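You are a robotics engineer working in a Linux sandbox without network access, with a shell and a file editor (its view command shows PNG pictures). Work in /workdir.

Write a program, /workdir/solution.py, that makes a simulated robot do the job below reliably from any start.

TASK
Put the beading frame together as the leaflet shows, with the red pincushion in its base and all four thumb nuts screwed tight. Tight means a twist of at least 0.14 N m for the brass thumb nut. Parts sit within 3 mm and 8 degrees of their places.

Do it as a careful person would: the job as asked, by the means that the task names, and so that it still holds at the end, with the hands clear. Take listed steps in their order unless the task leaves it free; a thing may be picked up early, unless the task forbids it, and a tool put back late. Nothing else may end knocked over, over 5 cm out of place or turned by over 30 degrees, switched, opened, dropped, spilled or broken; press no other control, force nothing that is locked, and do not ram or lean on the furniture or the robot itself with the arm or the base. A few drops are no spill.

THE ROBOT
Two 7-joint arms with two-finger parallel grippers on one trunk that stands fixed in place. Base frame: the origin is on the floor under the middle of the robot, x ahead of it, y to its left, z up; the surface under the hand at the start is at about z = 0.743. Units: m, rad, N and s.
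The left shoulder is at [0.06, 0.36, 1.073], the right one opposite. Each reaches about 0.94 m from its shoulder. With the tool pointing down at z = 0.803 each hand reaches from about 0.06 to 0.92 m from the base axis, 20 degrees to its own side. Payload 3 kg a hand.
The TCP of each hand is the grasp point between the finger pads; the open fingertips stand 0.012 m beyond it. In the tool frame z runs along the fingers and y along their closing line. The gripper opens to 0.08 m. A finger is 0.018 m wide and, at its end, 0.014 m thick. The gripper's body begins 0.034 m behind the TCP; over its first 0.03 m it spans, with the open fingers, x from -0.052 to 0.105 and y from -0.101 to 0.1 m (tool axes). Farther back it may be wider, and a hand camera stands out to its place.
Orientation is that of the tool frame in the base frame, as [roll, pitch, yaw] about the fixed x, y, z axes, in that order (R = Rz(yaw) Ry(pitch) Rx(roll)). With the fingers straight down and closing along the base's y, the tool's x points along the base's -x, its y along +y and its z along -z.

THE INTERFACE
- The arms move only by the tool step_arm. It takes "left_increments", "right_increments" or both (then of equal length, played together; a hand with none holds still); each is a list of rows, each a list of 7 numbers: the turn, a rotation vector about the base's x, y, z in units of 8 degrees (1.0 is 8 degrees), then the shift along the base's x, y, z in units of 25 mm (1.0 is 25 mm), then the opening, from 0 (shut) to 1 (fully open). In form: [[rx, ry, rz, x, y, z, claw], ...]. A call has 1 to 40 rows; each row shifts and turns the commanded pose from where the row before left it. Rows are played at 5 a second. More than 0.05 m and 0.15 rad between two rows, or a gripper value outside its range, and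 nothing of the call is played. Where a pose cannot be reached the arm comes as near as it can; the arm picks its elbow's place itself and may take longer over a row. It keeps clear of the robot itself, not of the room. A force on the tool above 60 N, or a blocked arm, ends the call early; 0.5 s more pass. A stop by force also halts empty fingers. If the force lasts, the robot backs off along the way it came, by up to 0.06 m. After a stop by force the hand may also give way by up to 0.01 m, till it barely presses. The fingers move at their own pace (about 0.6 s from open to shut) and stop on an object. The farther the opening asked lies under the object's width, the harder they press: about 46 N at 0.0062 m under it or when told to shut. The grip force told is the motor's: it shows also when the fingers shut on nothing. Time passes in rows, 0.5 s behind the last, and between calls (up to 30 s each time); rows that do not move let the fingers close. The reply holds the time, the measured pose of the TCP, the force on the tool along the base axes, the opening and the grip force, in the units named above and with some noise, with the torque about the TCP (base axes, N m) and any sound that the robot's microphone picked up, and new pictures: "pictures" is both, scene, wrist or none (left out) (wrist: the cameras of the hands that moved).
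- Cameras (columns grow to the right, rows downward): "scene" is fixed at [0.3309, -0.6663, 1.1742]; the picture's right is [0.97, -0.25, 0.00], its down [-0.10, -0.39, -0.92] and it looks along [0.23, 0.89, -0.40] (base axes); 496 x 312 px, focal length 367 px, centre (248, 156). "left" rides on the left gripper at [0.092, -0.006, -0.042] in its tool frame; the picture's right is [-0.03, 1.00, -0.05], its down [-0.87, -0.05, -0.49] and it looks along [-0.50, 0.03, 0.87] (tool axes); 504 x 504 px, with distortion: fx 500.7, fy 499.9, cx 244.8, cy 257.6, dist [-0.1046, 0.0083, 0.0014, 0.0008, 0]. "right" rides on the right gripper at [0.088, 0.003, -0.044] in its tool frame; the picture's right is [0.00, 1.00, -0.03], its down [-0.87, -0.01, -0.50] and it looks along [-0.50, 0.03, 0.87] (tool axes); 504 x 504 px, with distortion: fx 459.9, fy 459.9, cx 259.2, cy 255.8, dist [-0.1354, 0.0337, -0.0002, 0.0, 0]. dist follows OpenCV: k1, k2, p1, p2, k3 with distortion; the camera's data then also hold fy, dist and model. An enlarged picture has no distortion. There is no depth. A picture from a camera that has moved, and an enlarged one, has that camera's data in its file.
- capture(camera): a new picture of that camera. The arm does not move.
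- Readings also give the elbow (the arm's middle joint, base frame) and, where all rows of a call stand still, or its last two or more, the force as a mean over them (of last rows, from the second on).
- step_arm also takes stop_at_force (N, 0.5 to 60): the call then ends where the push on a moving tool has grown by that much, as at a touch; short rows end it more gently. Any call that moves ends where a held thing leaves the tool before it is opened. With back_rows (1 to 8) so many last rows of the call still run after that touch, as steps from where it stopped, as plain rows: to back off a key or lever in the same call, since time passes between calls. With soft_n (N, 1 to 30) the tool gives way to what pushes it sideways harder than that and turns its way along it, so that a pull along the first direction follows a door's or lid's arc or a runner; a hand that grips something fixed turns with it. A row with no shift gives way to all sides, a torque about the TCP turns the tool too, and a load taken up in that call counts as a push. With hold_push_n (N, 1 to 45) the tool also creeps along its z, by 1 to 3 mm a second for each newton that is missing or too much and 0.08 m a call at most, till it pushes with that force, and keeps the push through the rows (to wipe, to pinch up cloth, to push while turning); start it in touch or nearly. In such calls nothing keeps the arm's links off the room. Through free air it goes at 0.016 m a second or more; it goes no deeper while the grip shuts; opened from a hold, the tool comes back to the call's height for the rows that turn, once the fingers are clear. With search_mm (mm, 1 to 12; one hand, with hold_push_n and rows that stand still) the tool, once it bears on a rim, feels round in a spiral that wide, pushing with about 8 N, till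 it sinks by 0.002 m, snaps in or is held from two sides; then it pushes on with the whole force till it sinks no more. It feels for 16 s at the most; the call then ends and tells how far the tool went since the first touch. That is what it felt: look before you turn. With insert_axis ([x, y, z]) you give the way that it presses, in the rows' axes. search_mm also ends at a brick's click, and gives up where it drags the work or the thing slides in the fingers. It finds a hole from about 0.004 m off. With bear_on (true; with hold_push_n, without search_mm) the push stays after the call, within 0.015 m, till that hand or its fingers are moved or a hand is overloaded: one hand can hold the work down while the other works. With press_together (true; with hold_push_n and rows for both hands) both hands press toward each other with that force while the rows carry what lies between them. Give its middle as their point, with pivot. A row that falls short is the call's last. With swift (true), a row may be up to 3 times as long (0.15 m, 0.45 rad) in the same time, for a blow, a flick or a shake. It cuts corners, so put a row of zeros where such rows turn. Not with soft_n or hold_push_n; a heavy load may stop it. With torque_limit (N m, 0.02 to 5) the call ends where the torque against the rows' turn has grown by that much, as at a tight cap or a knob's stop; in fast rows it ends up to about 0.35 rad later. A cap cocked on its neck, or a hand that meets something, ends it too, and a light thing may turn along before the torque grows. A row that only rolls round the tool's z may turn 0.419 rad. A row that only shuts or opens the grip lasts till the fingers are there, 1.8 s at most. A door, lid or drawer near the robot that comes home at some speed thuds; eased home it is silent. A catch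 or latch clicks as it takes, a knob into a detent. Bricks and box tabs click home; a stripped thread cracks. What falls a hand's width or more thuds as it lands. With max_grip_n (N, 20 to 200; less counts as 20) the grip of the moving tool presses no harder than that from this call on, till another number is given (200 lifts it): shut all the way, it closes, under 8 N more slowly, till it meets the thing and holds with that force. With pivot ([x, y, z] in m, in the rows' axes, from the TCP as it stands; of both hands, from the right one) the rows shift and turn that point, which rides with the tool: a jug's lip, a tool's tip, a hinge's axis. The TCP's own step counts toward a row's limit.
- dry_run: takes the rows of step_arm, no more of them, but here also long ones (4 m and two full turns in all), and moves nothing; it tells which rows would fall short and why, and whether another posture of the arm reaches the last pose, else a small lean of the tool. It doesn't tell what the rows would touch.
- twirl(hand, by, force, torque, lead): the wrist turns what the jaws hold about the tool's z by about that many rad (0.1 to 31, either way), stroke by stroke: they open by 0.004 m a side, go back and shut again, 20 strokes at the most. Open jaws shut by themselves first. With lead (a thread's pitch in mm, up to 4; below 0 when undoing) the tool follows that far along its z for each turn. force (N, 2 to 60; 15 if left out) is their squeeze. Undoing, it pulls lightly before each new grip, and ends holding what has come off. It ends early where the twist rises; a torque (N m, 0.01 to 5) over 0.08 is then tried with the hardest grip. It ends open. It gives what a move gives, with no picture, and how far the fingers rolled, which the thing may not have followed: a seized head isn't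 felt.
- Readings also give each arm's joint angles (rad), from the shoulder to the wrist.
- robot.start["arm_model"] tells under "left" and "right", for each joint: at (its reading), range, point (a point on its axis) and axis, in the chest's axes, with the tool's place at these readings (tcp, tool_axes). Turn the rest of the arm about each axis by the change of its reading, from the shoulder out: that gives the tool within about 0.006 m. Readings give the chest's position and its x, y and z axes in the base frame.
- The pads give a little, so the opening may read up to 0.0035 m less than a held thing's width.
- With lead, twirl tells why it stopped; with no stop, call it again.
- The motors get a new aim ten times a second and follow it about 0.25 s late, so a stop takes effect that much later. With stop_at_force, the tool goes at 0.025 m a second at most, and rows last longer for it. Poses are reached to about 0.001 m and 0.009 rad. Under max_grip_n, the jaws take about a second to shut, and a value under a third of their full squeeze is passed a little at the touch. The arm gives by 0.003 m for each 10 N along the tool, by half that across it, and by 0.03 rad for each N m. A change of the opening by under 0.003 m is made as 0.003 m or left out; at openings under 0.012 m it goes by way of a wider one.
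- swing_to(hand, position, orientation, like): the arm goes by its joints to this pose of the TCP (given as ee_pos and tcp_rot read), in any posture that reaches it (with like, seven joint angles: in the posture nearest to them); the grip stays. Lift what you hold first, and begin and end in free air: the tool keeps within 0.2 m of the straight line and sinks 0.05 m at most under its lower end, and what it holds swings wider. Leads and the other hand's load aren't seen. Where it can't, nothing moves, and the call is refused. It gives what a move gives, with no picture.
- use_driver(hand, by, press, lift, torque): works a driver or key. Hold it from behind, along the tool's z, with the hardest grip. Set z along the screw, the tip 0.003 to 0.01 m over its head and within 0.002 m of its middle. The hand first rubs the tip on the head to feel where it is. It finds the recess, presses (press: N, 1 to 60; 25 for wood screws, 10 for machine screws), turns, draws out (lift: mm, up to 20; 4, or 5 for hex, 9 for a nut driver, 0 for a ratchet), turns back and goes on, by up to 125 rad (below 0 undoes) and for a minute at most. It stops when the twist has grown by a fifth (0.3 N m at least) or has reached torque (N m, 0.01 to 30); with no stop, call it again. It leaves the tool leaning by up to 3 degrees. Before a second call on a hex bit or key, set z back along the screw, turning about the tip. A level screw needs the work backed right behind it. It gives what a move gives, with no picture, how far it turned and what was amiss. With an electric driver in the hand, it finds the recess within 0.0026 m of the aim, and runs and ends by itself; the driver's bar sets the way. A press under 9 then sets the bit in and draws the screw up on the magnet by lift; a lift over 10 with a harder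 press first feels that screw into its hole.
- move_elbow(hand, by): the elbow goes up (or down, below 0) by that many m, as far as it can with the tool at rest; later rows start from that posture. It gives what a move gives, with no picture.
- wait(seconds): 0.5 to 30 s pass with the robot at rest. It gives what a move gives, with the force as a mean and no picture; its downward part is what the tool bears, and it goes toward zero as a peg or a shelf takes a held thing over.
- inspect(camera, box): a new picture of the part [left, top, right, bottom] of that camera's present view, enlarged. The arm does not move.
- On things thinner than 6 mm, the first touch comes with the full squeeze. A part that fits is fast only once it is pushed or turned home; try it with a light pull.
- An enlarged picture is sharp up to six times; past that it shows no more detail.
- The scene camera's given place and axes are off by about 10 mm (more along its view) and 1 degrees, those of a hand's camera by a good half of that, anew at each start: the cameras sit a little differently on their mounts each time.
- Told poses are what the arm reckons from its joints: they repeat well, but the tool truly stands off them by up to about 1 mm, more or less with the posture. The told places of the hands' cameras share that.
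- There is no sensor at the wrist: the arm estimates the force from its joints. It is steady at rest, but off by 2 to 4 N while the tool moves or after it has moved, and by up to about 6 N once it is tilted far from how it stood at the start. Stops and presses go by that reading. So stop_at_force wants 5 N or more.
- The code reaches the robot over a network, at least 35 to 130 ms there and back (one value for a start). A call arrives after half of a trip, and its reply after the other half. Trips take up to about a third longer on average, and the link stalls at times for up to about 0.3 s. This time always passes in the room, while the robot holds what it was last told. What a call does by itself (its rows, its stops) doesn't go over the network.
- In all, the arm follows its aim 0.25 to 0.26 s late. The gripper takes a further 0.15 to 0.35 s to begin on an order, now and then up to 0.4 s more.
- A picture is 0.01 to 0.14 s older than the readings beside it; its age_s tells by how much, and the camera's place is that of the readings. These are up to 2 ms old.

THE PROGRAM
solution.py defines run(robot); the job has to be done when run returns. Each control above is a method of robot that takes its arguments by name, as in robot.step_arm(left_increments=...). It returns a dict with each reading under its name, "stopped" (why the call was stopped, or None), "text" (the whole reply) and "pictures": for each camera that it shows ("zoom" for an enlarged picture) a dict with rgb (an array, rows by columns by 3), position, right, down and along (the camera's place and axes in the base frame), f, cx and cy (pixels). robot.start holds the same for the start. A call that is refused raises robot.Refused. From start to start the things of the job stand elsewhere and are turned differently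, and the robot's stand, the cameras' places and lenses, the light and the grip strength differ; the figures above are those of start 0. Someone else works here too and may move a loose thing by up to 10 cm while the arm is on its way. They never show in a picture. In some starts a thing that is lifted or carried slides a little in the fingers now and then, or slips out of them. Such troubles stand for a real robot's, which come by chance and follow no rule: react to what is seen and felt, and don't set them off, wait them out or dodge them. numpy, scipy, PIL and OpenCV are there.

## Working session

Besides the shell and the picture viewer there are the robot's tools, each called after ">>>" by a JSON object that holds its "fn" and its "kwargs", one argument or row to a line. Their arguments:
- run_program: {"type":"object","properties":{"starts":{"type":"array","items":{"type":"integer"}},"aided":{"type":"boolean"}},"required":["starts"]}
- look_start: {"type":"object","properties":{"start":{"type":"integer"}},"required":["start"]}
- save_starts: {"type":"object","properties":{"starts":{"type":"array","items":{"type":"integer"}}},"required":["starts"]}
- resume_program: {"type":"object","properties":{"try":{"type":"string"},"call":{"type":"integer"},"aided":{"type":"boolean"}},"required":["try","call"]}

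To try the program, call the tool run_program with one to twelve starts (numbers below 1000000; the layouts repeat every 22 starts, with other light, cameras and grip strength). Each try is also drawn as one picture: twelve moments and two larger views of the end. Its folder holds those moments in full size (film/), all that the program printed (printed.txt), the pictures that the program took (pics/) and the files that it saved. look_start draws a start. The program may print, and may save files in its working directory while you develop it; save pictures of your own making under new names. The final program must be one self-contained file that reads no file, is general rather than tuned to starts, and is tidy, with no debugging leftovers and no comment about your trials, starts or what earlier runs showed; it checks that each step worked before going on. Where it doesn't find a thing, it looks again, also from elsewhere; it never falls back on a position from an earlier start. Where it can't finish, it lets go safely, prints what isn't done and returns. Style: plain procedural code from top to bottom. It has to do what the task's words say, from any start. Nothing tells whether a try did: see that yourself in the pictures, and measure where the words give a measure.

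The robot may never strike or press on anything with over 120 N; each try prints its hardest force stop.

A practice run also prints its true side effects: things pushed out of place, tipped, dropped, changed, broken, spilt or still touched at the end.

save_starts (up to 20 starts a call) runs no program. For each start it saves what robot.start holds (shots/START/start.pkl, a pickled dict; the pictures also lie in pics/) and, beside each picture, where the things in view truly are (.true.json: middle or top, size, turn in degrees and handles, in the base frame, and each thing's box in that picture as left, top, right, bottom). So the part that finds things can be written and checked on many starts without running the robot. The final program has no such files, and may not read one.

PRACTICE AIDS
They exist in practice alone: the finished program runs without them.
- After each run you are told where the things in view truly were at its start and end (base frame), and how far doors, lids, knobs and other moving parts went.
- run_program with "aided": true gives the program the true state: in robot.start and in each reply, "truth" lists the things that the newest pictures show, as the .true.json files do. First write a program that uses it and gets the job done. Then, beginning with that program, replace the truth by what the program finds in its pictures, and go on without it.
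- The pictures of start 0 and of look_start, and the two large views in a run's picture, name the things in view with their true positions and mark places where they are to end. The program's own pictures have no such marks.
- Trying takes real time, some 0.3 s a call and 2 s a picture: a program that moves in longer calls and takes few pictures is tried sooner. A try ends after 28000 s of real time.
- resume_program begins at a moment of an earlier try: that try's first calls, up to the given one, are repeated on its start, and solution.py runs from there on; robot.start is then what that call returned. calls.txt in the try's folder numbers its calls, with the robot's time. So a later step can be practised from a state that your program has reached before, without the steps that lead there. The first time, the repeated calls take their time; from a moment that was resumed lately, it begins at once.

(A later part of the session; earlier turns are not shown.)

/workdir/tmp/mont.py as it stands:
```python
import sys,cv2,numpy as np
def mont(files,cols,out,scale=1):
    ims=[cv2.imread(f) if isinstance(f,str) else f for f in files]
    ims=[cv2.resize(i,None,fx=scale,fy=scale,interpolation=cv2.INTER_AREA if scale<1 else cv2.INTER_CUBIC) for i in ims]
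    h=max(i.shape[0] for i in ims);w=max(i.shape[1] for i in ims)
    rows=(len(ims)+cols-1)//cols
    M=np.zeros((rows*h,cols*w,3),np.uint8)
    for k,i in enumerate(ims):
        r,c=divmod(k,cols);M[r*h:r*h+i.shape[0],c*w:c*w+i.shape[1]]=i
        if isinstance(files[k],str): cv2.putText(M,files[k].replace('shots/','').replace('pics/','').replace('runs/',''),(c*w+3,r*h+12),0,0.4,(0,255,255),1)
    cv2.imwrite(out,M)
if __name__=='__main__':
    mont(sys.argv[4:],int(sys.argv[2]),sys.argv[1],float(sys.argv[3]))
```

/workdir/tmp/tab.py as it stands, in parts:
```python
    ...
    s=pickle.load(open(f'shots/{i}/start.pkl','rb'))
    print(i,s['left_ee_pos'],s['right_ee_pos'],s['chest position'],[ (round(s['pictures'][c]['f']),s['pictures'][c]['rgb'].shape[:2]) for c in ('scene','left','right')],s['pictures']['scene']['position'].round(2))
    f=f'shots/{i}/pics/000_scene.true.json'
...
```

View /workdir/tmp/m1.png

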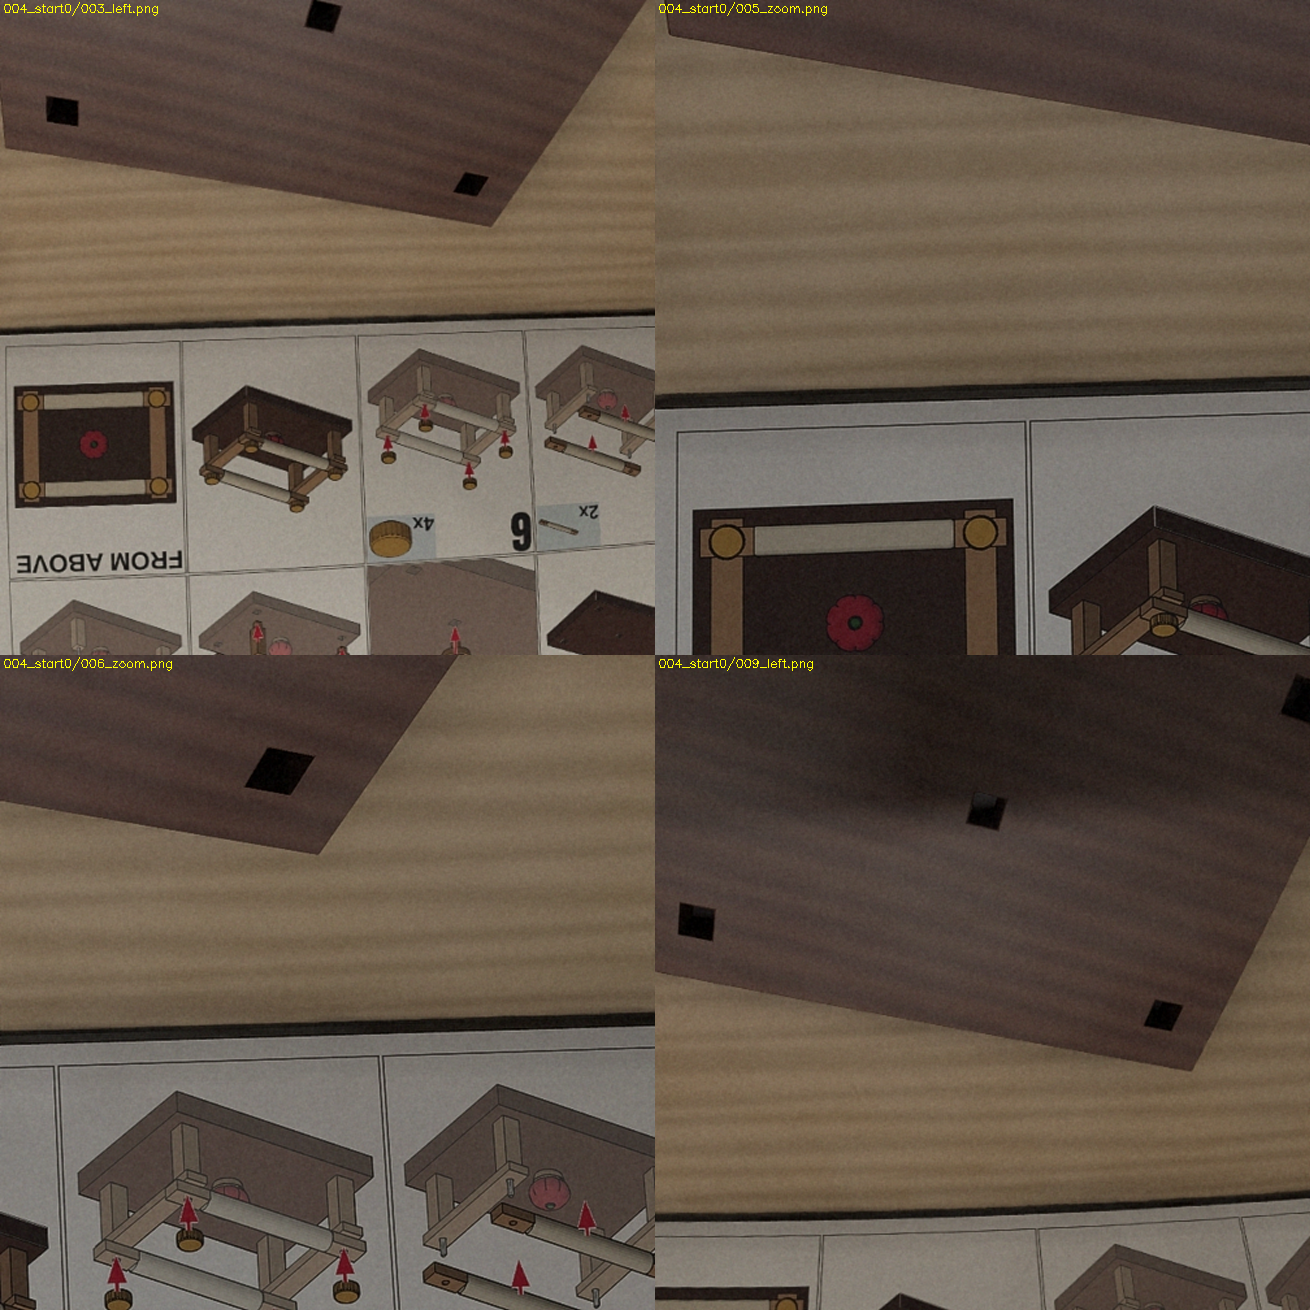

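```bash
cd /workdir; cat > solution.py <<'E'
import numpy as np, cv2, pickle, json
from scipy.spatial.transform import Rotation as Rot
def run(robot):
    st=robot.start
    def go(hand,p,R,g=1.0):
        nonlocal st
        p0=np.array(st[hand+'_ee_pos']);R0=Rot.from_euler('xyz',st[hand+'_tcp_rot'])
        rv=(R*R0.inv()).as_rotvec();d=np.array(p)-p0
        n=int(max(1,np.ceil(np.linalg.norm(d)/0.04),np.ceil(np.linalg.norm(rv)/0.13)))
        rows=[list(np.degrees(rv)/8/n)+list(d/0.025/n)+[g]]*n
        st=robot.step_arm(**{hand+'_increments':rows})
        print(st['stopped'],st[hand+'_ee_pos'],st[hand+'_grip_width'])
    def zoom(cam,P,half):
        c=robot.capture(camera=cam)['pictures'][cam]
        d=np.array(P)-c['position'];z=d@c['along'];x=d@c['right']/z;y=d@c['down']/z
        k=c.get('dist',[0,0]);r2=x*x+y*y;s=1+k[0]*r2+k[1]*r2*r2
        u=c['cx']+c['f']*x*s;v=c['cy']+c['f']*y*s;h=half/z*c['f']
        b=[int(max(0,u-h)),int(max(0,v-h)),int(min(504,u+h)),int(min(504,v+h))]
        print(b)
        try: robot.inspect(camera=cam,box=b)
        except robot.Refused as e: print(e)
    down=Rot.from_euler('xyz',[np.pi,0,np.pi])
    Ry=lambda a:Rot.from_euler('y',a,degrees=True)
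    Rz=lambda a:Rot.from_euler('z',a,degrees=True)
    go('right',[0.5,-0.35,1.05],down)
    go('left',[0.6,0.17,1.15],Ry(-30)*down)
    zoom('left',[0.96,0.28,0.93],0.12)
    zoom('left',[0.96,0.07,0.93],0.12)
    go('left',[0.5,0.43,0.93],Rz(-30)*down)
    zoom('left',[0.47,0.44,0.772],0.05)
    go('left',[0.45,0.3,1.05],down)
    go('right',[0.76,-0.07,0.95],Rz(0)*down)
    go('right',[0.635,-0.086,0.95],Rz(-19)*down,0.45)
    zoom('right',[0.635,-0.086,0.8],0.05)
    go('right',[0.635,-0.086,0.815],Rz(-19)*down,0.45)
    go('right',[0.635,-0.086,0.815],Rz(-19)*down,0)
    go('right',[0.635,-0.086,0.95],Rz(-19)*down,0)
    robot.capture(camera='right')
    go('right',[0.55,-0.086,1.0],Rz(0)*down,0)
    go('left',[0.55,0.12,1.08],Rz(-90)*Ry(-45)*down)
    zoom('left',[0.55,-0.086,0.97],0.06)
E
```

```text
(no output)
```

>>> {"fn": "run_program", "kwargs": {
  "starts": [0],
  "aided": true
}}

```text
start 0: the program ran to its end; ended at 23 s after 22 calls; force stops 0; side effects: frame leg is still touched; picture: runs/005_start0/film.png
truly, at the start (base frame, m): red pincushion middle [0.76, -0.07, 0.766], turned 88.0 degrees; frame leg middle [0.702, -0.054, 0.796], turned 71.0 degrees; frame leg middle [0.685, -0.103, 0.796], turned 157.0 degrees; frame leg middle [0.652, -0.037, 0.796], turned 174.0 degrees; frame leg middle [0.635, -0.086, 0.796], turned 71.0 degrees; side slat middle [0.535, 0.36, 0.767], turned 92.0 degrees; taped roller middle [0.552, 0.452, 0.772], turned -174.0 degrees; side slat middle [0.551, 0.411, 0.767], turned 95.0 degrees; taped roller middle [0.544, 0.505, 0.772], turned 4.0 degrees; brass thumb nut middle [0.48, 0.132, 0.75], turned -179.0 degrees; brass thumb nut middle [0.535, -0.239, 0.75], turned 47.0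 degrees; brass thumb nut middle [0.478, -0.137, 0.75], turned -8.0 degrees; brass thumb nut middle [0.706, -0.192, 0.759], turned 176.0 degrees; leg block middle [0.636, -0.059, 0.753], turned -109.0 degrees; nut board middle [0.655, -0.215, 0.748], turned -93.0 degrees; spray bottle middle [0.895, -0.238, 0.878], turned -68.0 degrees
truly, at the end (base frame, m): red pincushion middle [0.76, -0.07, 0.766], turned 88.0 degrees; frame leg middle [0.702, -0.054, 0.796], turned 71.0 degrees; frame leg middle [0.685, -0.103, 0.796], turned 157.0 degrees; frame leg middle [0.652, -0.037, 0.796], turned 174.0 degrees; frame leg middle [0.551, -0.086, 0.981], turned 90.0 degrees; side slat middle [0.535, 0.36, 0.767], turned 92.0 degrees; taped roller middle [0.552, 0.452, 0.772], turned -174.0 degrees; side slat middle [0.551, 0.411, 0.767], turned 95.0 degrees; taped roller middle [0.544, 0.505, 0.772], turned 4.0 degrees; brass thumb nut middle [0.48, 0.132, 0.75], turned -179.0 degrees; brass thumb nut middle [0.535, -0.239, 0.75], turned 47.0 degrees; brass thumb nut middle [0.478, -0.137, 0.75], turned -8.0 degrees; brass thumb nut middle [0.706, -0.192, 0.759], turned 176.0 degrees; leg block middle [0.636, -0.059, 0.753], turned -109.0 degrees; nut board middle [0.655, -0.215, 0.748], turned -93.0 degrees; beading frame base middle [0.624, 0.155, 0.755], turned -106.0 degrees
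None [0.4994, -0.35, 1.0507] 0.0801
None [0.6007, 0.171, 1.1501] 0.0801
[226, 184, 464, 421]
[17, 194, 258, 435]
None [0.4996, 0.4291, 0.9304] 0.0801
[102, 20, 347, 266]
None [0.4499, 0.3002, 1.0494] 0.0801
None [0.7601, -0.0693, 0.9493] 0.0801
None [0.6345, -0.0867, 0.9506] 0.0363
[133, 102, 350, 319]
None [0.6351, -0.0859, 0.8152] 0.0363
None [0.635, -0.086, 0.8148] 0.0178
None [0.6346, -0.086, 0.9501] 0.0178
None [0.55, -0.0861, 0.9998] 0.0178
None [0.5507, 0.1217, 1.0804] 0.0801
[145, 174, 338, 367]
```

```bash
cd /workdir; p=runs/005_start0/pics; ls $p/*.png; python3 - <<'E'
import sys,glob,cv2
sys.path.insert(0,'tmp')
from mont import mont
f=sorted(glob.glob('runs/005_start0/pics/*zoom.png'))
ims=[cv2.imread(x)[::-1,::-1].copy() for x in f]+[sorted(glob.glob('runs/005_start0/pics/*right.png'))[-1]]
mont(ims,3,'tmp/m1.png',1.0)
E
```

```text
runs/005_start0/pics/000_left.png
runs/005_start0/pics/000_right.png
runs/005_start0/pics/000_scene.png
runs/005_start0/pics/003_left.png
runs/005_start0/pics/004_zoom.png
runs/005_start0/pics/005_left.png
runs/005_start0/pics/006_zoom.png
runs/005_start0/pics/009_left.png
runs/005_start0/pics/010_zoom.png
runs/005_start0/pics/015_right.png
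runs/005_start0/pics/016_zoom.png
runs/005_start0/pics/020_right.png
runs/005_start0/pics/024_left.png
runs/005_start0/pics/025_zoom.png
```

View /workdir/tmp/m1.png

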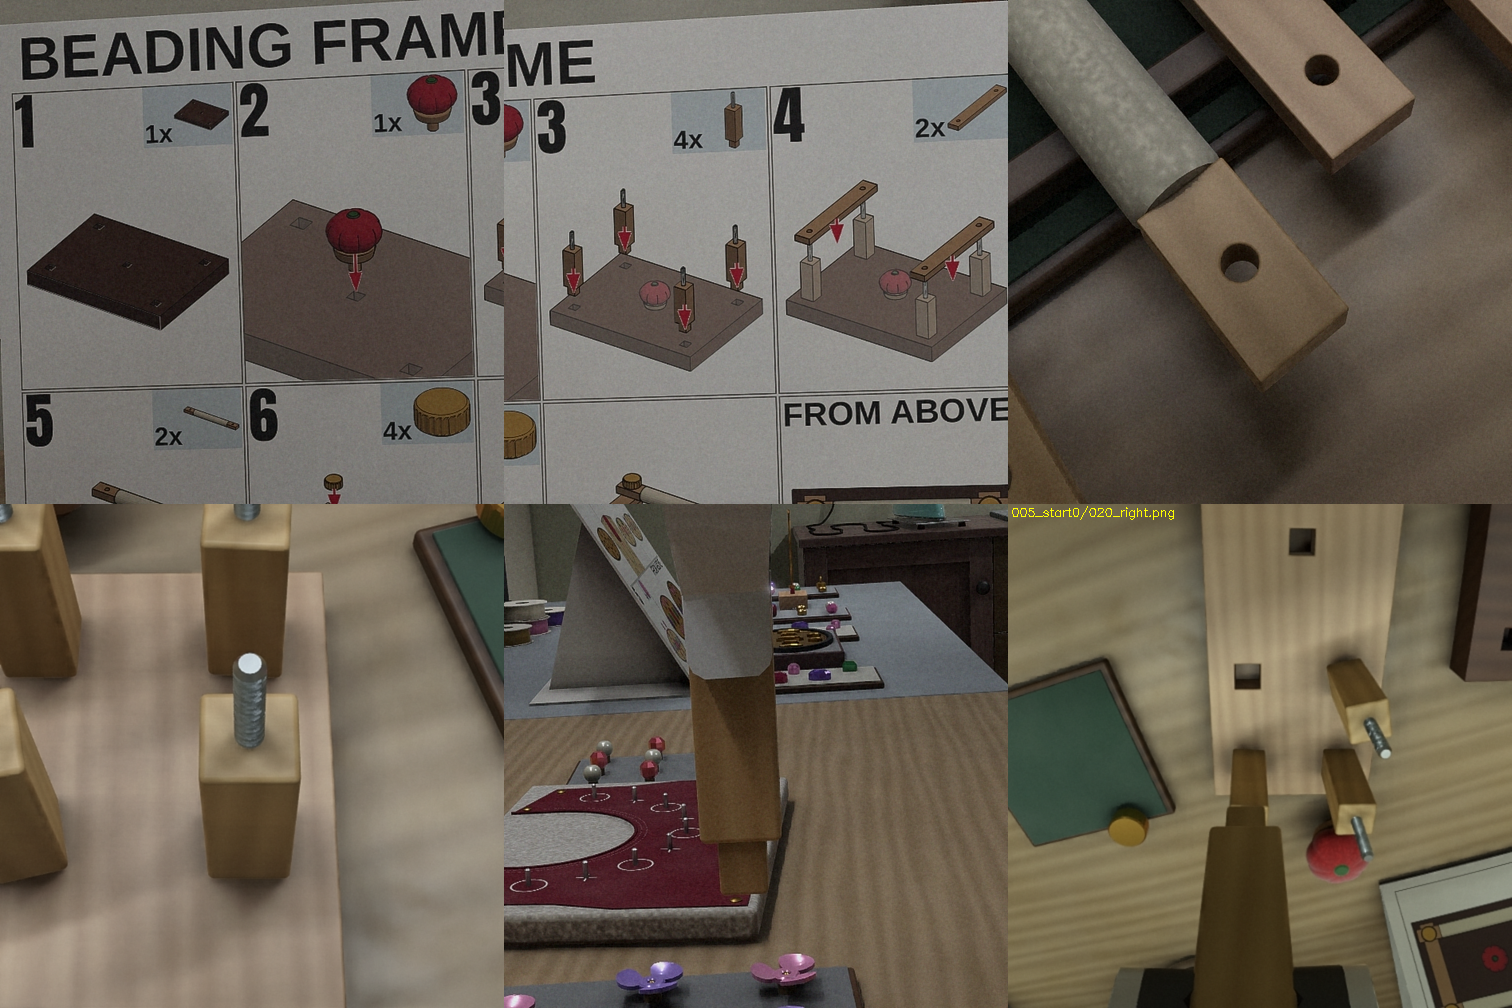

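```bash
cd /workdir
cat > solution.py <<'E'
import numpy as np, cv2, pickle, json
from scipy.spatial.transform import Rotation as Rot
def run(robot):
    st=robot.start
    log=[]
    def go(hand,p,R,g=1.0):
        nonlocal st
        p0=np.array(st[hand+'_ee_pos']);R0=Rot.from_euler('xyz',st[hand+'_tcp_rot'])
        rv=(R*R0.inv()).as_rotvec();d=np.array(p)-p0
        n=int(max(1,np.ceil(np.linalg.norm(d)/0.04),np.ceil(np.linalg.norm(rv)/0.13)))
        rows=[list(np.degrees(rv)/8/n)+list(d/0.025/n)+[g]]*n
        st=robot.step_arm(**{hand+'_increments':rows})
        err=lambda:(np.round((np.array(st[hand+'_ee_pos'])-p)*1e3,1),np.round((Rot.from_euler('xyz',st[hand+'_tcp_rot'])*R.inv()).as_rotvec()*1e3),st[hand+'_wrist_force'])
        a=err();st=robot.wait(seconds=0.5);b=err()
        st=robot.step_arm(**{hand+'_increments':[[0]*6+[g]]});c=err()
        print(st['stopped'],*a,'|',*b,'|',*c)
    def snap(cam,box=None):
        c=robot.capture(camera=cam)['pictures'][cam] if box is None else robot.inspect(camera=cam,box=box)['pictures']['zoom']
        log.append((cam,c,{k:v for k,v in st.items() if k not in('pictures','text')}))
    down=Rot.from_euler('xyz',[np.pi,0,np.pi])
    Ry=lambda a:Rot.from_euler('y',a,degrees=True)
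    Rx=lambda a:Rot.from_euler('x',a,degrees=True)
    Rz=lambda a:Rot.from_euler('z',a,degrees=True)
    go('right',[0.35,-0.45,1.15],down)
    B=np.array([0.624,0.155,0.767])
    def view(R,d):
        cp=np.array([0.092,-0.006,-0.042]);al=np.array([-0.5,0.03,0.866])
        go('left',B-R.apply(cp+al*d),R);snap('left')
    view(Ry(15)*down,0.36);snap('left',[40,40,464,464])
    view(Ry(30)*down,0.3)
    view(Ry(-10)*down,0.38)
    view(Rx(20)*Ry(15)*down,0.36)
    view(Rx(-20)*Ry(15)*down,0.36)
    view(Ry(15)*down,0.5)
    for a in (45,-45,-90,-135,-180): view(Rz(a)*Ry(15)*down,0.36)
    for a in (-180,-120,-60,0,45):
        go('left',[0.624,0.155,1.06],Rz(a)*down);snap('left')
    go('left',[0.45,0.35,1.1],down)
    go('right',[0.5,-0.1,1.0],down,0.3)
    go('left',[0.5,0.25,1.1],Rz(-90)*Ry(-60)*down);snap('left')
    go('right',[0.5,-0.1,1.0],Rz(90)*down,0.3);snap('left')
    pickle.dump((robot.start,log),open('log.pkl','wb'))
E
```

```text
(no output)
```

>>> {"fn": "run_program", "kwargs": {
  "starts": [0],
  "aided": true
}}

```text
start 0: the program ran to its end; ended at 86 s after 82 calls; force stops 0; side effects: none; picture: runs/006_start0/film.png
truly, at the start (base frame, m): red pincushion middle [0.76, -0.07, 0.766], turned 88.0 degrees; frame leg middle [0.702, -0.054, 0.796], turned 71.0 degrees; frame leg middle [0.685, -0.103, 0.796], turned 157.0 degrees; frame leg middle [0.652, -0.037, 0.796], turned 174.0 degrees; frame leg middle [0.635, -0.086, 0.796], turned 71.0 degrees; side slat middle [0.535, 0.36, 0.767], turned 92.0 degrees; taped roller middle [0.552, 0.452, 0.772], turned -174.0 degrees; side slat middle [0.551, 0.411, 0.767], turned 95.0 degrees; taped roller middle [0.544, 0.505, 0.772], turned 4.0 degrees; brass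 thumb nut middle [0.48, 0.132, 0.75], turned -179.0 degrees; brass thumb nut middle [0.535, -0.239, 0.75], turned 47.0 degrees; brass thumb nut middle [0.478, -0.137, 0.75], turned -8.0 degrees; brass thumb nut middle [0.706, -0.192, 0.759], turned 176.0 degrees; leg block middle [0.636, -0.059, 0.753], turned -109.0 degrees; nut board middle [0.655, -0.215, 0.748], turned -93.0 degrees; spray bottle middle [0.895, -0.238, 0.878], turned -68.0 degrees
truly, at the end (base frame, m): red pincushion middle [0.76, -0.07, 0.766], turned 88.0 degrees; frame leg middle [0.702, -0.054, 0.796], turned 71.0 degrees; frame leg middle [0.685, -0.103, 0.796], turned 157.0 degrees; frame leg middle [0.652, -0.037, 0.796], turned 174.0 degrees; frame leg middle [0.635, -0.086, 0.796], turned 71.0 degrees; side slat middle [0.535, 0.36, 0.767], turned 92.0 degrees; taped roller middle [0.552, 0.452, 0.772], turned -174.0 degrees; side slat middle [0.551, 0.411, 0.767], turned 95.0 degrees; taped roller middle [0.544, 0.505, 0.772], turned 4.0 degrees; brass thumb nut middle [0.48, 0.132, 0.75], turned -179.0 degrees; brass thumb nut middle [0.535, -0.239, 0.75], turned 47.0 degrees; brass thumb nut middle [0.478, -0.137, 0.75], turned -8.0 degrees; brass thumb nut middle [0.706, -0.192, 0.759], turned 176.0 degrees; leg block middle [0.636, -0.059, 0.753], turned -109.0 degrees; nut board middle [0.655, -0.215, 0.748], turned -93.0 degrees; purple flower trim middle [0.546, -0.36, 0.765], turned -51.0 degrees
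 -0.5] | [ 0.3 -0.4  0.7] [-5. -1. -2.] [-0.1, 0.7, -0.6]
None [ 0.5 -0.4 -0.9] [10.  1. -6.] [0.0, 1.5, -0.2] | [ 0.6 -0.5 -0.4] [10.  1. -6.] [0.0, 1.1, -0.1] | [ 0.6 -0.5 -0.4] [10.  1. -6.] [-0.1, 1.3, -0.1]
None [ 0.   1.1 -0.5] [-1. -2.  9.] [-1.5, 2.0, -1.1] | [-0.4  0.4 -0.1] [-3.  0.  8.] [-1.4, 1.6, -0.6] | [-0.4  0.5 -0.1] [-3.  0.  8.] [-1.5, 1.4, -0.6]
None [-0.7  0.1  0.6] [ 4.  1. -1.] [-0.8, 1.9, 0.6] | [-0.6  0.5  0.8] [ 4. -2. -4.] [-0.8, 1.7, 0.4] | [-0.6  0.5  0.7] [ 2. -0. -4.] [-0.7, 1.9, 0.3]
None [ 0.4 -0.2 -1.5] [-3.  3. -0.] [-0.5, 0.3, -0.9] | [ 0.4 -0.3 -1.4] [-3.  3.  3.] [-0.5, 0.3, -0.9] | [ 0.4 -0.3 -1.4] [-3.  3.  3.] [-0.7, 0.4, -0.9]
None [-0.2  0.4  0.6] [ 0. -2. -4.] [-1.9, 0.4, -1.5] | [-0.2  0.3  0.8] [ 0. -2. -0.] [-2.2, 0.3, -1.6] | [-0.2  0.3  0.8] [ 0. -2. -0.] [-2.2, 0.3, -1.7]
None [0.7 0.4 0.2] [-2.  0. -1.] [-1.9, 1.7, 0.8] | [ 0.8 -0.  -0.8] [-2.  1. -4.] [-2.3, 1.4, 1.1] | [ 0.8 -0.  -0.7] [-2.  1. -4.] [-2.3, 1.6, 1.1]
None [-0.2 -0.6  0.2] [-0.  4. -0.] [-2.3, 2.7, 1.7] | [-0.1 -0.4  0.3] [1. 2. 4.] [-2.5, 2.8, 1.6] | [-0.2 -0.4  0.3] [1. 2. 4.] [-2.3, 2.9, 1.4]
None [-0.8  0.3  0.6] [-4. -2. -3.] [-1.0, 0.0, -0.8] | [-0.5  0.6  0.1] [-4. -2. -2.] [-1.4, 0.2, -0.5] | [-0.5  0.6  0.2] [-4. -2. -2.] [-1.4, 0.2, -0.7]
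None [ 1.1 -0.1 -0.1] [-4. -2. -0.] [-0.3, 0.1, 1.2] | [ 1.1 -0.2 -0.1] [-4. -2. -3.] [-0.5, 0.1, 1.3] | [ 1.1 -0.2 -0.1] [-4. -2. -3.] [-0.6, 0.1, 1.1]
None [ 0.  -0.4 -0.3] [-6.  3.  2.] [-2.6, 0.4, -1.2] | [ 0.1 -0.4 -0.4] [-6.  2. -1.] [-2.5, 0.4, -1.2] | [ 0.1 -0.4 -0.3] [-6.  2. -1.] [-2.5, 0.3, -1.2]
None [-0.2 -0.5  0.5] [-2.  2.  8.] [-0.6, 2.2, 1.0] | [-0.2 -0.5  0.1] [-0.  4.  4.] [-0.5, 2.4, 0.6] | [-0.2 -0.6  0.2] [-0.  4.  4.] [-0.3, 2.7, 0.5]
None [-0.1 -0.1  0.2] [-1.  2.  5.] [-1.4, 0.1, -0.2] | [ 0.  -0.1  0.2] [-2.  1.  1.] [-1.3, 0.2, -0.2] | [ 0.  -0.1  0.2] [-2.  1.  1.] [-1.3, 0.3, -0.1]
None [-1.3  0.  -0.5] [-4. -2. -2.] [0.1, 0.7, -0.7] | [-0.4  0.1 -0.3] [-1.  1.  4.] [-0.5, 1.0, -0.6] | [-0.4  0.  -0.3] [-1.  1.  4.] [-0.5, 1.1, -0.6]
None [-0.1  0.8 -0.2] [-7.  5. -2.] [1.3, -2.1, 1.7] | [ 0.1  0.5 -0.2] [-4.  4. -2.] [1.7, -2.3, 1.5] | [ 0.2  0.5 -0.2] [-4.  4. -2.] [1.7, -2.3, 1.5]
None [0.7 0.1 0.4] [-5. -3.  0.] [-2.4, 1.0, -0.8] | [0.8 0.3 0.2] [-5.  0.  2.] [-2.1, 1.0, -1.1] | [0.9 0.3 0.2] [-5.  0.  2.] [-2.0, 0.8, -1.0]
None [0.3 0.7 0. ] [4. 2. 6.] [0.8, -1.6, 1.7] | [0.3 0.6 0.1] [ 3.  2. -0.] [0.8, -1.6, 1.7] | [0.3 0.6 0. ] [ 3.  2. -0.] [0.8, -1.7, 1.8]
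```

```bash
cd /workdir; ls runs/006_start0; python3 - <<'E'
import sys,glob,cv2
sys.path.insert(0,'tmp')
from mont import mont
f=sorted(glob.glob('runs/006_start0/pics/*left.png'))[1:]
mont(f[:16],6,'tmp/m1.png',0.45)
mont([cv2.imread(x)[::-1,::-1].copy() for x in f[-2:]],2,'tmp/m2.png',1.4)
E
```

```text
calls.txt
film
film.png
log.pkl
pics
printed.txt
solution.py
```

View /workdir/tmp/m1.png

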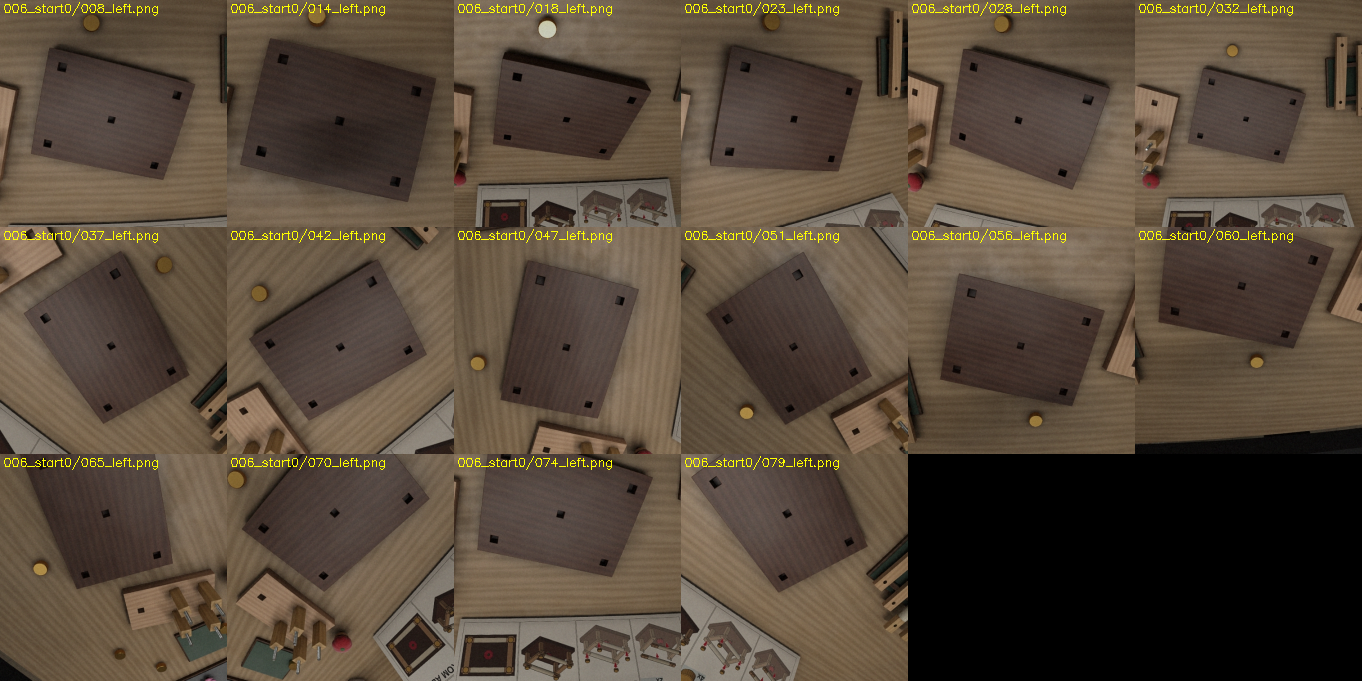

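View /workdir/tmp/m2.png

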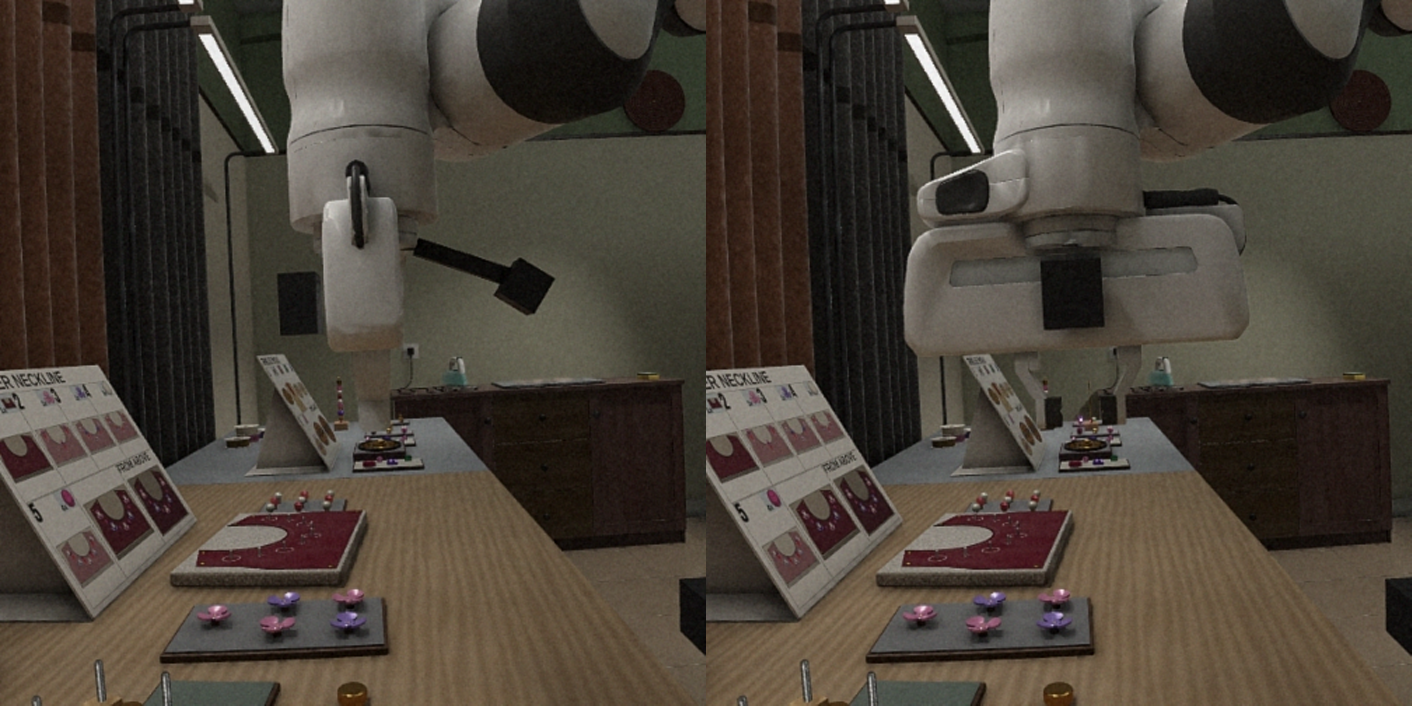

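```bash
cd /workdir; cat > tmp/geo.py <<'E'
import numpy as np, cv2
from scipy.spatial.transform import Rotation as Rot
from scipy.optimize import least_squares
from scipy import ndimage as ndi
def mkview(c):
    R=np.array([c['right'],c['down'],c['along']]).T
    u,_,vt=np.linalg.svd(R)
    return dict(rgb=c['rgb'],p=np.array(c['position']),R=u@vt,f=np.array([c['f'],c.get('fy',c['f'])]),c=np.array([c['cx'],c['cy']]),k=np.array(c.get('dist',np.zeros(5))))
def project(v,P,R=None,p=None):
    Q=(P-(v['p'] if p is None else p))@(v['R'] if R is None else R)
    x,y=Q[...,0]/Q[...,2],Q[...,1]/Q[...,2];k=v['k'];r=x*x+y*y
    s=1+r*(k[0]+r*(k[1]+r*k[4]))
    return np.stack([x*s+2*k[2]*x*y+k[3]*(r+2*x*x),y*s+k[2]*(r+2*y*y)+2*k[3]*x*y],-1)*v['f']+v['c']
def samp(img,uv):
    return ndi.map_coordinates(img,[uv[...,1],uv[...,0]],order=1,mode='nearest')
E
cat > tmp/cal1.py <<'E'
import sys,pickle;sys.path.insert(0,'tmp')
from geo import *
np.set_printoptions(precision=2,suppress=True,linewidth=200)
start,log=pickle.load(open('runs/006_start0/log.pkl','rb'))
log=log[:-2]
V=[mkview(c) for _,c,_ in log]
def rect(cx,cy,a,b,n):
    t=np.linspace(-.6,.6,n);P=[];N=[]
    for s in(-1,1):
        P+=[(cx+s*a,cy+b*u,0) for u in t];N+=[(s,0,0)]*n
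        P+=[(cx+a*u,cy+s*b,0) for u in t];N+=[(0,s,0)]*n
    return np.array(P),np.array(N,float)
def model(m):
    L=[rect(0,0,m[3],m[3],5)]+[rect(i*m[0],j*m[1],m[2],m[2],5) for i in(-1,1) for j in(-1,1)]
    return np.vstack([l[0] for l in L]),np.vstack([l[1] for l in L])
m=np.array([.093,.064,.006,.005]);Rb=Rot.from_euler('z',-106,degrees=True).as_matrix();pb=np.array([.624,.155,.767])
obs=[];poses=[]
for v in V:
    g=cv2.GaussianBlur(v['rgb'].astype(np.float32).mean(2),(0,0),0.7)
    C=np.array([(0,0,0)]+[(i*m[0],j*m[1],0) for i in(-1,1) for j in(-1,1)])@Rb.T+pb
    uv=project(v,C);bl=cv2.GaussianBlur(g,(0,0),4)/cv2.GaussianBlur(g,(0,0),9);ok=[];got=[]
    for q in uv:
        x,y=q.astype(int);o=25<x<479 and 25<y<479;ok.append(o)
        if o:
            w=bl[y-14:y+15,x-14:x+15];j,i=np.unravel_index(w.argmin(),w.shape);got.append((x-14+i,y-14+j))
    ok=np.array(ok)
    cam=lambda x,v=v:(v['R']@Rot.from_rotvec(x[:3]).as_matrix(),v['p']+v['R']@x[3:6])
    x=least_squares(lambda x:np.r_[(project(v,C[ok],*cam(x))-got).ravel(),x*50],np.zeros(6)).x
    P,N=model(m);keep=np.repeat(ok,20);P=P@Rb.T+pb;N=N@Rb.T
    u=project(v,P,*cam(x));t=project(v,P+np.cross([0,0,1],N)*1e-4,*cam(x))-u;n=np.c_[t[:,1],-t[:,0]];n/=np.linalg.norm(n,axis=1)[:,None]
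    n*=np.sign(((project(v,P+N*1e-4,*cam(x))-u)*n).sum(1))[:,None]
    s=np.arange(-4,4.01,.25);pr=samp(g,u[:,None]+n[:,None]*s[:,None]);d=ndi.gaussian_filter1d(pr,2,order=1,axis=1);k=d[:,1:-1].argmax(1)+1;r=np.arange(len(k))
    a,b,c=d[r,k-1],d[r,k],d[r,k+1];off=s[k]+.25*np.clip((a-c)/(2*(a-2*b+c)-1e-9),-1,1)
    obs.append((u+n*off[:,None],n,keep));poses.append(x)
def res(x,extra=None):
    he=x[:6];R=Rot.from_rotvec([0,0,x[6]]).as_matrix()@Rb;P=model(x[10:14])[0]@R.T+pb+x[7:10];out=[]
    for i,(v,(q,n,keep)) in enumerate(zip(V,obs)):
        Rc=v['R']@Rot.from_rotvec(he[:3]).as_matrix();pc=v['p']+v['R']@he[3:]
        vv=v
        if extra: Rc,pc,vv=extra(x[14:],i,Rc,pc,v)
        out.append(((project(vv,P,Rc,pc)-q)*n).sum(1)[keep])
    return out
def solve(name,extra=None,ne=0,w=0):
    r=least_squares(lambda x:np.r_[np.concatenate(res(x,extra)),x[14:]*w],np.r_[np.zeros(10),m,np.zeros(ne)],loss='soft_l1',f_scale=.3,x_scale=1e-3)
    print(name,r.x*1e3);print('   ',np.array([np.median(abs(e))*1.48 for e in res(r.x,extra)]))
solve('rigid')
am=start['arm_model']['left']
def fk(q):
    R=np.eye(3);t=np.zeros(3);A=[];Pn=[]
    for a,p,d in zip(am['axis'],am['point'],np.array(q)-am['at']):
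        a=np.array(a)/np.linalg.norm(a);p=np.array(p);A.append(R@a);Pn.append(R@p+t+[0,0,1.073])
        r=Rot.from_rotvec(a*d).as_matrix();t=t+R@(p-r@p);R=R@r
    return R@np.array(am['tcp'])+t+[0,0,1.073],np.array(A),np.array(Pn)
FK=[fk(l[2]['left_joint angles']) for l in log]
print([np.round((f[0]-l[2]['left_ee_pos'])*1e3,1) for f,l in zip(FK,log)])
def jo(e,i,R,p,v):
    _,A,Pn=FK[i];return Rot.from_rotvec(e[:7]@A).as_matrix()@R,p+e[:7]@np.cross(A,p-Pn),v
solve('joint',jo,7,100)
def tr(e,i,R,p,v): return R,p+e[3*i:3*i+3],v
solve('trans',tr,3*len(V),100)
def intr(e,i,R,p,v): return R,p,dict(v,f=v['f']*(1+e[0]),c=v['c']+e[1:3]*v['f'])
solve('intr',intr,3,1)
def both(e,i,R,p,v): return intr(e[7:],i,*jo(e,i,R,p,v))
solve('both',both,10,30)
for v,l in list(zip(V,log))[:6]:
    Rt=Rot.from_euler('xyz',l[2]['left_tcp_rot']).as_matrix();print(Rt.T@(v['p']-l[2]['left_ee_pos'])*1e3,Rot.from_matrix(Rt.T@v['R']).as_rotvec()*1e3)
E
python3 tmp/cal1.py
```

```text
rigid [-7.2   8.92  0.43 -5.33 -5.75 13.62 -6.15  0.2  -0.3   0.64 88.45 60.5   6.15  5.32]
    [0.37 0.24 0.23 0.25 0.21 0.35 0.2  0.21 0.31 0.22 0.26 0.24 0.25 0.15 0.3  0.13 0.43]
[array([-0.3, -0.7, -0.4]), array([-0.3, -0.7, -0.4]), array([ 0. ,  0.2, -0. ]), array([-0.2,  0.4, -0.3]), array([-0.1,  0.1,  0.2]), array([0.1, 0.3, 0.2]), array([0. , 0.2, 0.3]), array([0.6, 1.1, 0.1]), array([-0.3, -0.3,  0. ]), array([ 0.1, -0.3,  0.1]), array([-0. ,  0.3, -0.3]), array([0.2, 0.1, 0.7]), array([-0.2, -0.9,  0.1]), array([ 0.3, -0.4,  0.5]), array([ 0.9, -0. ,  0.9]), array([ 0.4, -0.1,  0.4]), array([-0.3,  0. , -0.4])]
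joint [-7.75  9.21 -0.76 -5.3  -5.89 13.6  -5.81  0.02  0.33  0.67 88.42 60.48  6.15  5.32  0.1  -0.14 -0.73  0.31 -0.18  0.5  -1.43]
    [0.34 0.22 0.24 0.19 0.23 0.19 0.17 0.23 0.27 0.29 0.25 0.3  0.28 0.2  0.31 0.14 0.42]
trans [-7.13  8.23  0.33 -5.09 -5.72 13.5  -6.13  0.2  -0.31  0.61 88.47 60.53  6.15  5.32  0.26  0.06 -0.08  0.05  0.02  0.1   0.04 -0.09 -0.22 -0.08 -0.09 -0.15  0.    0.06  0.11 -0.22 -0.16 -0.04  0.17
  0.14 -0.04 -0.08 -0.05 -0.13  0.16  0.16 -0.04 -0.19 -0.05 -0.07 -0.09  0.09  0.1   0.18 -0.02  0.13 -0.06  0.11  0.12  0.08 -0.   -0.04  0.02 -0.11  0.3   0.   -0.    0.1  -0.24 -0.06 -0.16]
    [0.15 0.19 0.2  0.16 0.17 0.12 0.19 0.18 0.13 0.25 0.21 0.15 0.18 0.13 0.11 0.14 0.14]
intr [-5.79  7.18  0.45 -5.39 -5.75 14.17 -6.18  0.2  -0.3   0.66 88.45 60.5   6.15  5.32 -1.7  -1.97 -1.48]
    [0.33 0.25 0.22 0.26 0.21 0.34 0.17 0.2  0.29 0.24 0.25 0.24 0.26 0.15 0.3  0.12 0.42]
both [ -5.51  13.11 -10.17  -6.33  -5.75  14.11  -7.02  -0.27  -0.43   0.69  88.41  60.47   6.15   5.32   1.51  -0.1   -0.84   0.27  -0.1    0.56 -12.2   -1.37  -1.69  -1.8 ]
    [0.32 0.23 0.19 0.2  0.22 0.2  0.17 0.2  0.28 0.31 0.25 0.29 0.26 0.2  0.35 0.13 0.4 ]
[ 92.13  -6.63 -41.74] [-441.53 -372.9  1577.24]
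[ 92.13  -6.63 -41.74] [-441.52 -372.9  1577.19]
[ 91.85  -6.56 -41.88] [-441.77 -372.37 1576.16]
[ 91.85  -6.64 -41.9 ] [-442.31 -373.63 1577.95]
[ 92.03  -7.08 -41.75] [-443.03 -372.86 1575.72]
[ 91.92  -6.8  -42.15] [-442.44 -372.35 1576.47]
```

```bash
cd /workdir
mkdir -p src dev; cat > src/10_base.py <<'E'
"""Assembles the beading frame: pincushion, four legs, two slats, two rollers, four thumb nuts."""
import itertools

import cv2
import numpy as np
from scipy import ndimage
from scipy.optimize import least_squares
from scipy.spatial.transform import Rotation

HANDS = ("left", "right")
OTHER = {"left": "right", "right": "left"}
SIDE = {"left": 1.0, "right": -1.0}
X, Y, Z = np.eye(3)
DOWN = np.diag([-1.0, 1.0, -1.0])
MM = 0.001
DEG = np.pi / 180


# ---------------------------------------------------------------- poses (4 x 4 matrices)

def unit(v):
    return v / np.maximum(np.linalg.norm(v, axis=-1, keepdims=True), 1e-12)


def length(v):
    return np.linalg.norm(v, axis=-1)


def dot(a, b):
    return (a * b).sum(-1)


def wrap(angle, period=2 * np.pi):
    return (angle + period / 2) % period - period / 2


def turn(vector):
    return Rotation.from_rotvec(vector).as_matrix()


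def turn_vector(rot):
    return Rotation.from_matrix(rot).as_rotvec()


def turn_between(a, b):
    axis = np.cross(a, b)
    return unit(axis) * np.arctan2(length(axis), dot(a, b))


def pose(place=(0, 0, 0), rot=np.eye(3)):
    place, rot = np.asarray(place, float), np.asarray(rot, float)
    out = np.zeros(np.broadcast_shapes(place.shape[:-1], rot.shape[:-2]) + (4, 4))
    out[..., :3, :3], out[..., :3, 3], out[..., 3, 3] = rot, place, 1
    return out


def place_of(frame):
    return frame[..., :3, 3]


def rot_of(frame):
    return frame[..., :3, :3]


def inverse(frame):
    return np.linalg.inv(frame)


def shifted(frame, by):
    return pose(place_of(frame) + by, rot_of(frame))


def nudged(frame, change):
    """The frame after a small turn and shift in its own axes."""
    return frame @ pose(change[..., 3:6], turn(change[..., :3]))


def rotate(frame, vectors):
    return vectors @ np.swapaxes(rot_of(frame), -1, -2)


def apply(frame, points):
    points = np.asarray(points, float)
    if points.ndim == 1:
        return rot_of(frame) @ points + place_of(frame)
    return rotate(frame, points) + place_of(frame)[..., None, :]


def grid(*axes):
    return np.stack(np.meshgrid(*axes, indexing="ij"), -1).reshape(-1, len(axes))


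E
cat > dev/t1.py <<'E'
def run(robot):
    import pickle,os
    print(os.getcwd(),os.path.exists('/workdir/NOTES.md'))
    st=dict(robot.start)
    def tool(h): return pose(st[h+'_ee_pos'],Rotation.from_euler('xyz',st[h+'_tcp_rot']).as_matrix())
    def err(h,T): return np.r_[(place_of(tool(h))-place_of(T))*1e3,turn_vector(rot_of(tool(h))@rot_of(T).T)*1e3].round(1)
    def inc(h,d,rv,g=1.0,extra=0):
        n=int(max(1,np.ceil(length(d)/0.04),np.ceil(length(rv)/0.13)))
        st.update(robot.step_arm(**{h+'_increments':[list(rv/DEG/8/n)+list(d/0.025/n)+[g]]*n+[[0]*6+[g]]*extra}))
    def go(h,T,frm=None,gain=1):
        frm=tool(h) if frm is None else frm
        inc(h,gain*(place_of(T)-place_of(frm)),gain*turn_vector(rot_of(T)@rot_of(frm).T))
    np.set_printoptions(suppress=True,linewidth=200)
    rng=np.random.default_rng(0)
    h='left'
    go('right',pose([0.35,-0.45,1.15],DOWN))
    cmd=tool(h)
    print('open loop')
    for i in range(12):
        T=pose([0.6,0.2,1.0]+rng.uniform(-.05,.05,3),turn(Z*rng.uniform(-.5,.5))@DOWN);go(h,T,cmd);cmd=T;print(err(h,T))
    for i in range(4):
        print('closed')
        T=pose([0.68,0.15,0.92]+rng.uniform(-.05,.05,3),turn(Z*rng.uniform(-.5,.5))@DOWN)
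        for k in range(5): go(h,T,gain=1 if i<2 or k==0 else .7);print(err(h,T))
        for k in range(3):
            T=shifted(T,-Z*.005);inc(h,-Z*.005,0*Z);print('  down',err(h,T),st[h+'_wrist_force'])
    print(robot.dry_run(left_increments=[[0,0,0,4,0,0,1]]*3))
    print(robot.dry_run(left_increments=[[0,0,0,-1,0,0,1]]*3))
    print(robot.dry_run(left_increments=[[0,0,10,0,0,0,1]]*3))
E
cat > build.sh <<'E'
#!/bin/bash
cd /workdir; cat src/*.py "$@" > solution.py; python3 -m py_compile solution.py
E
chmod +x build.sh; ./build.sh dev/t1.py
```

```text
(no output)
```

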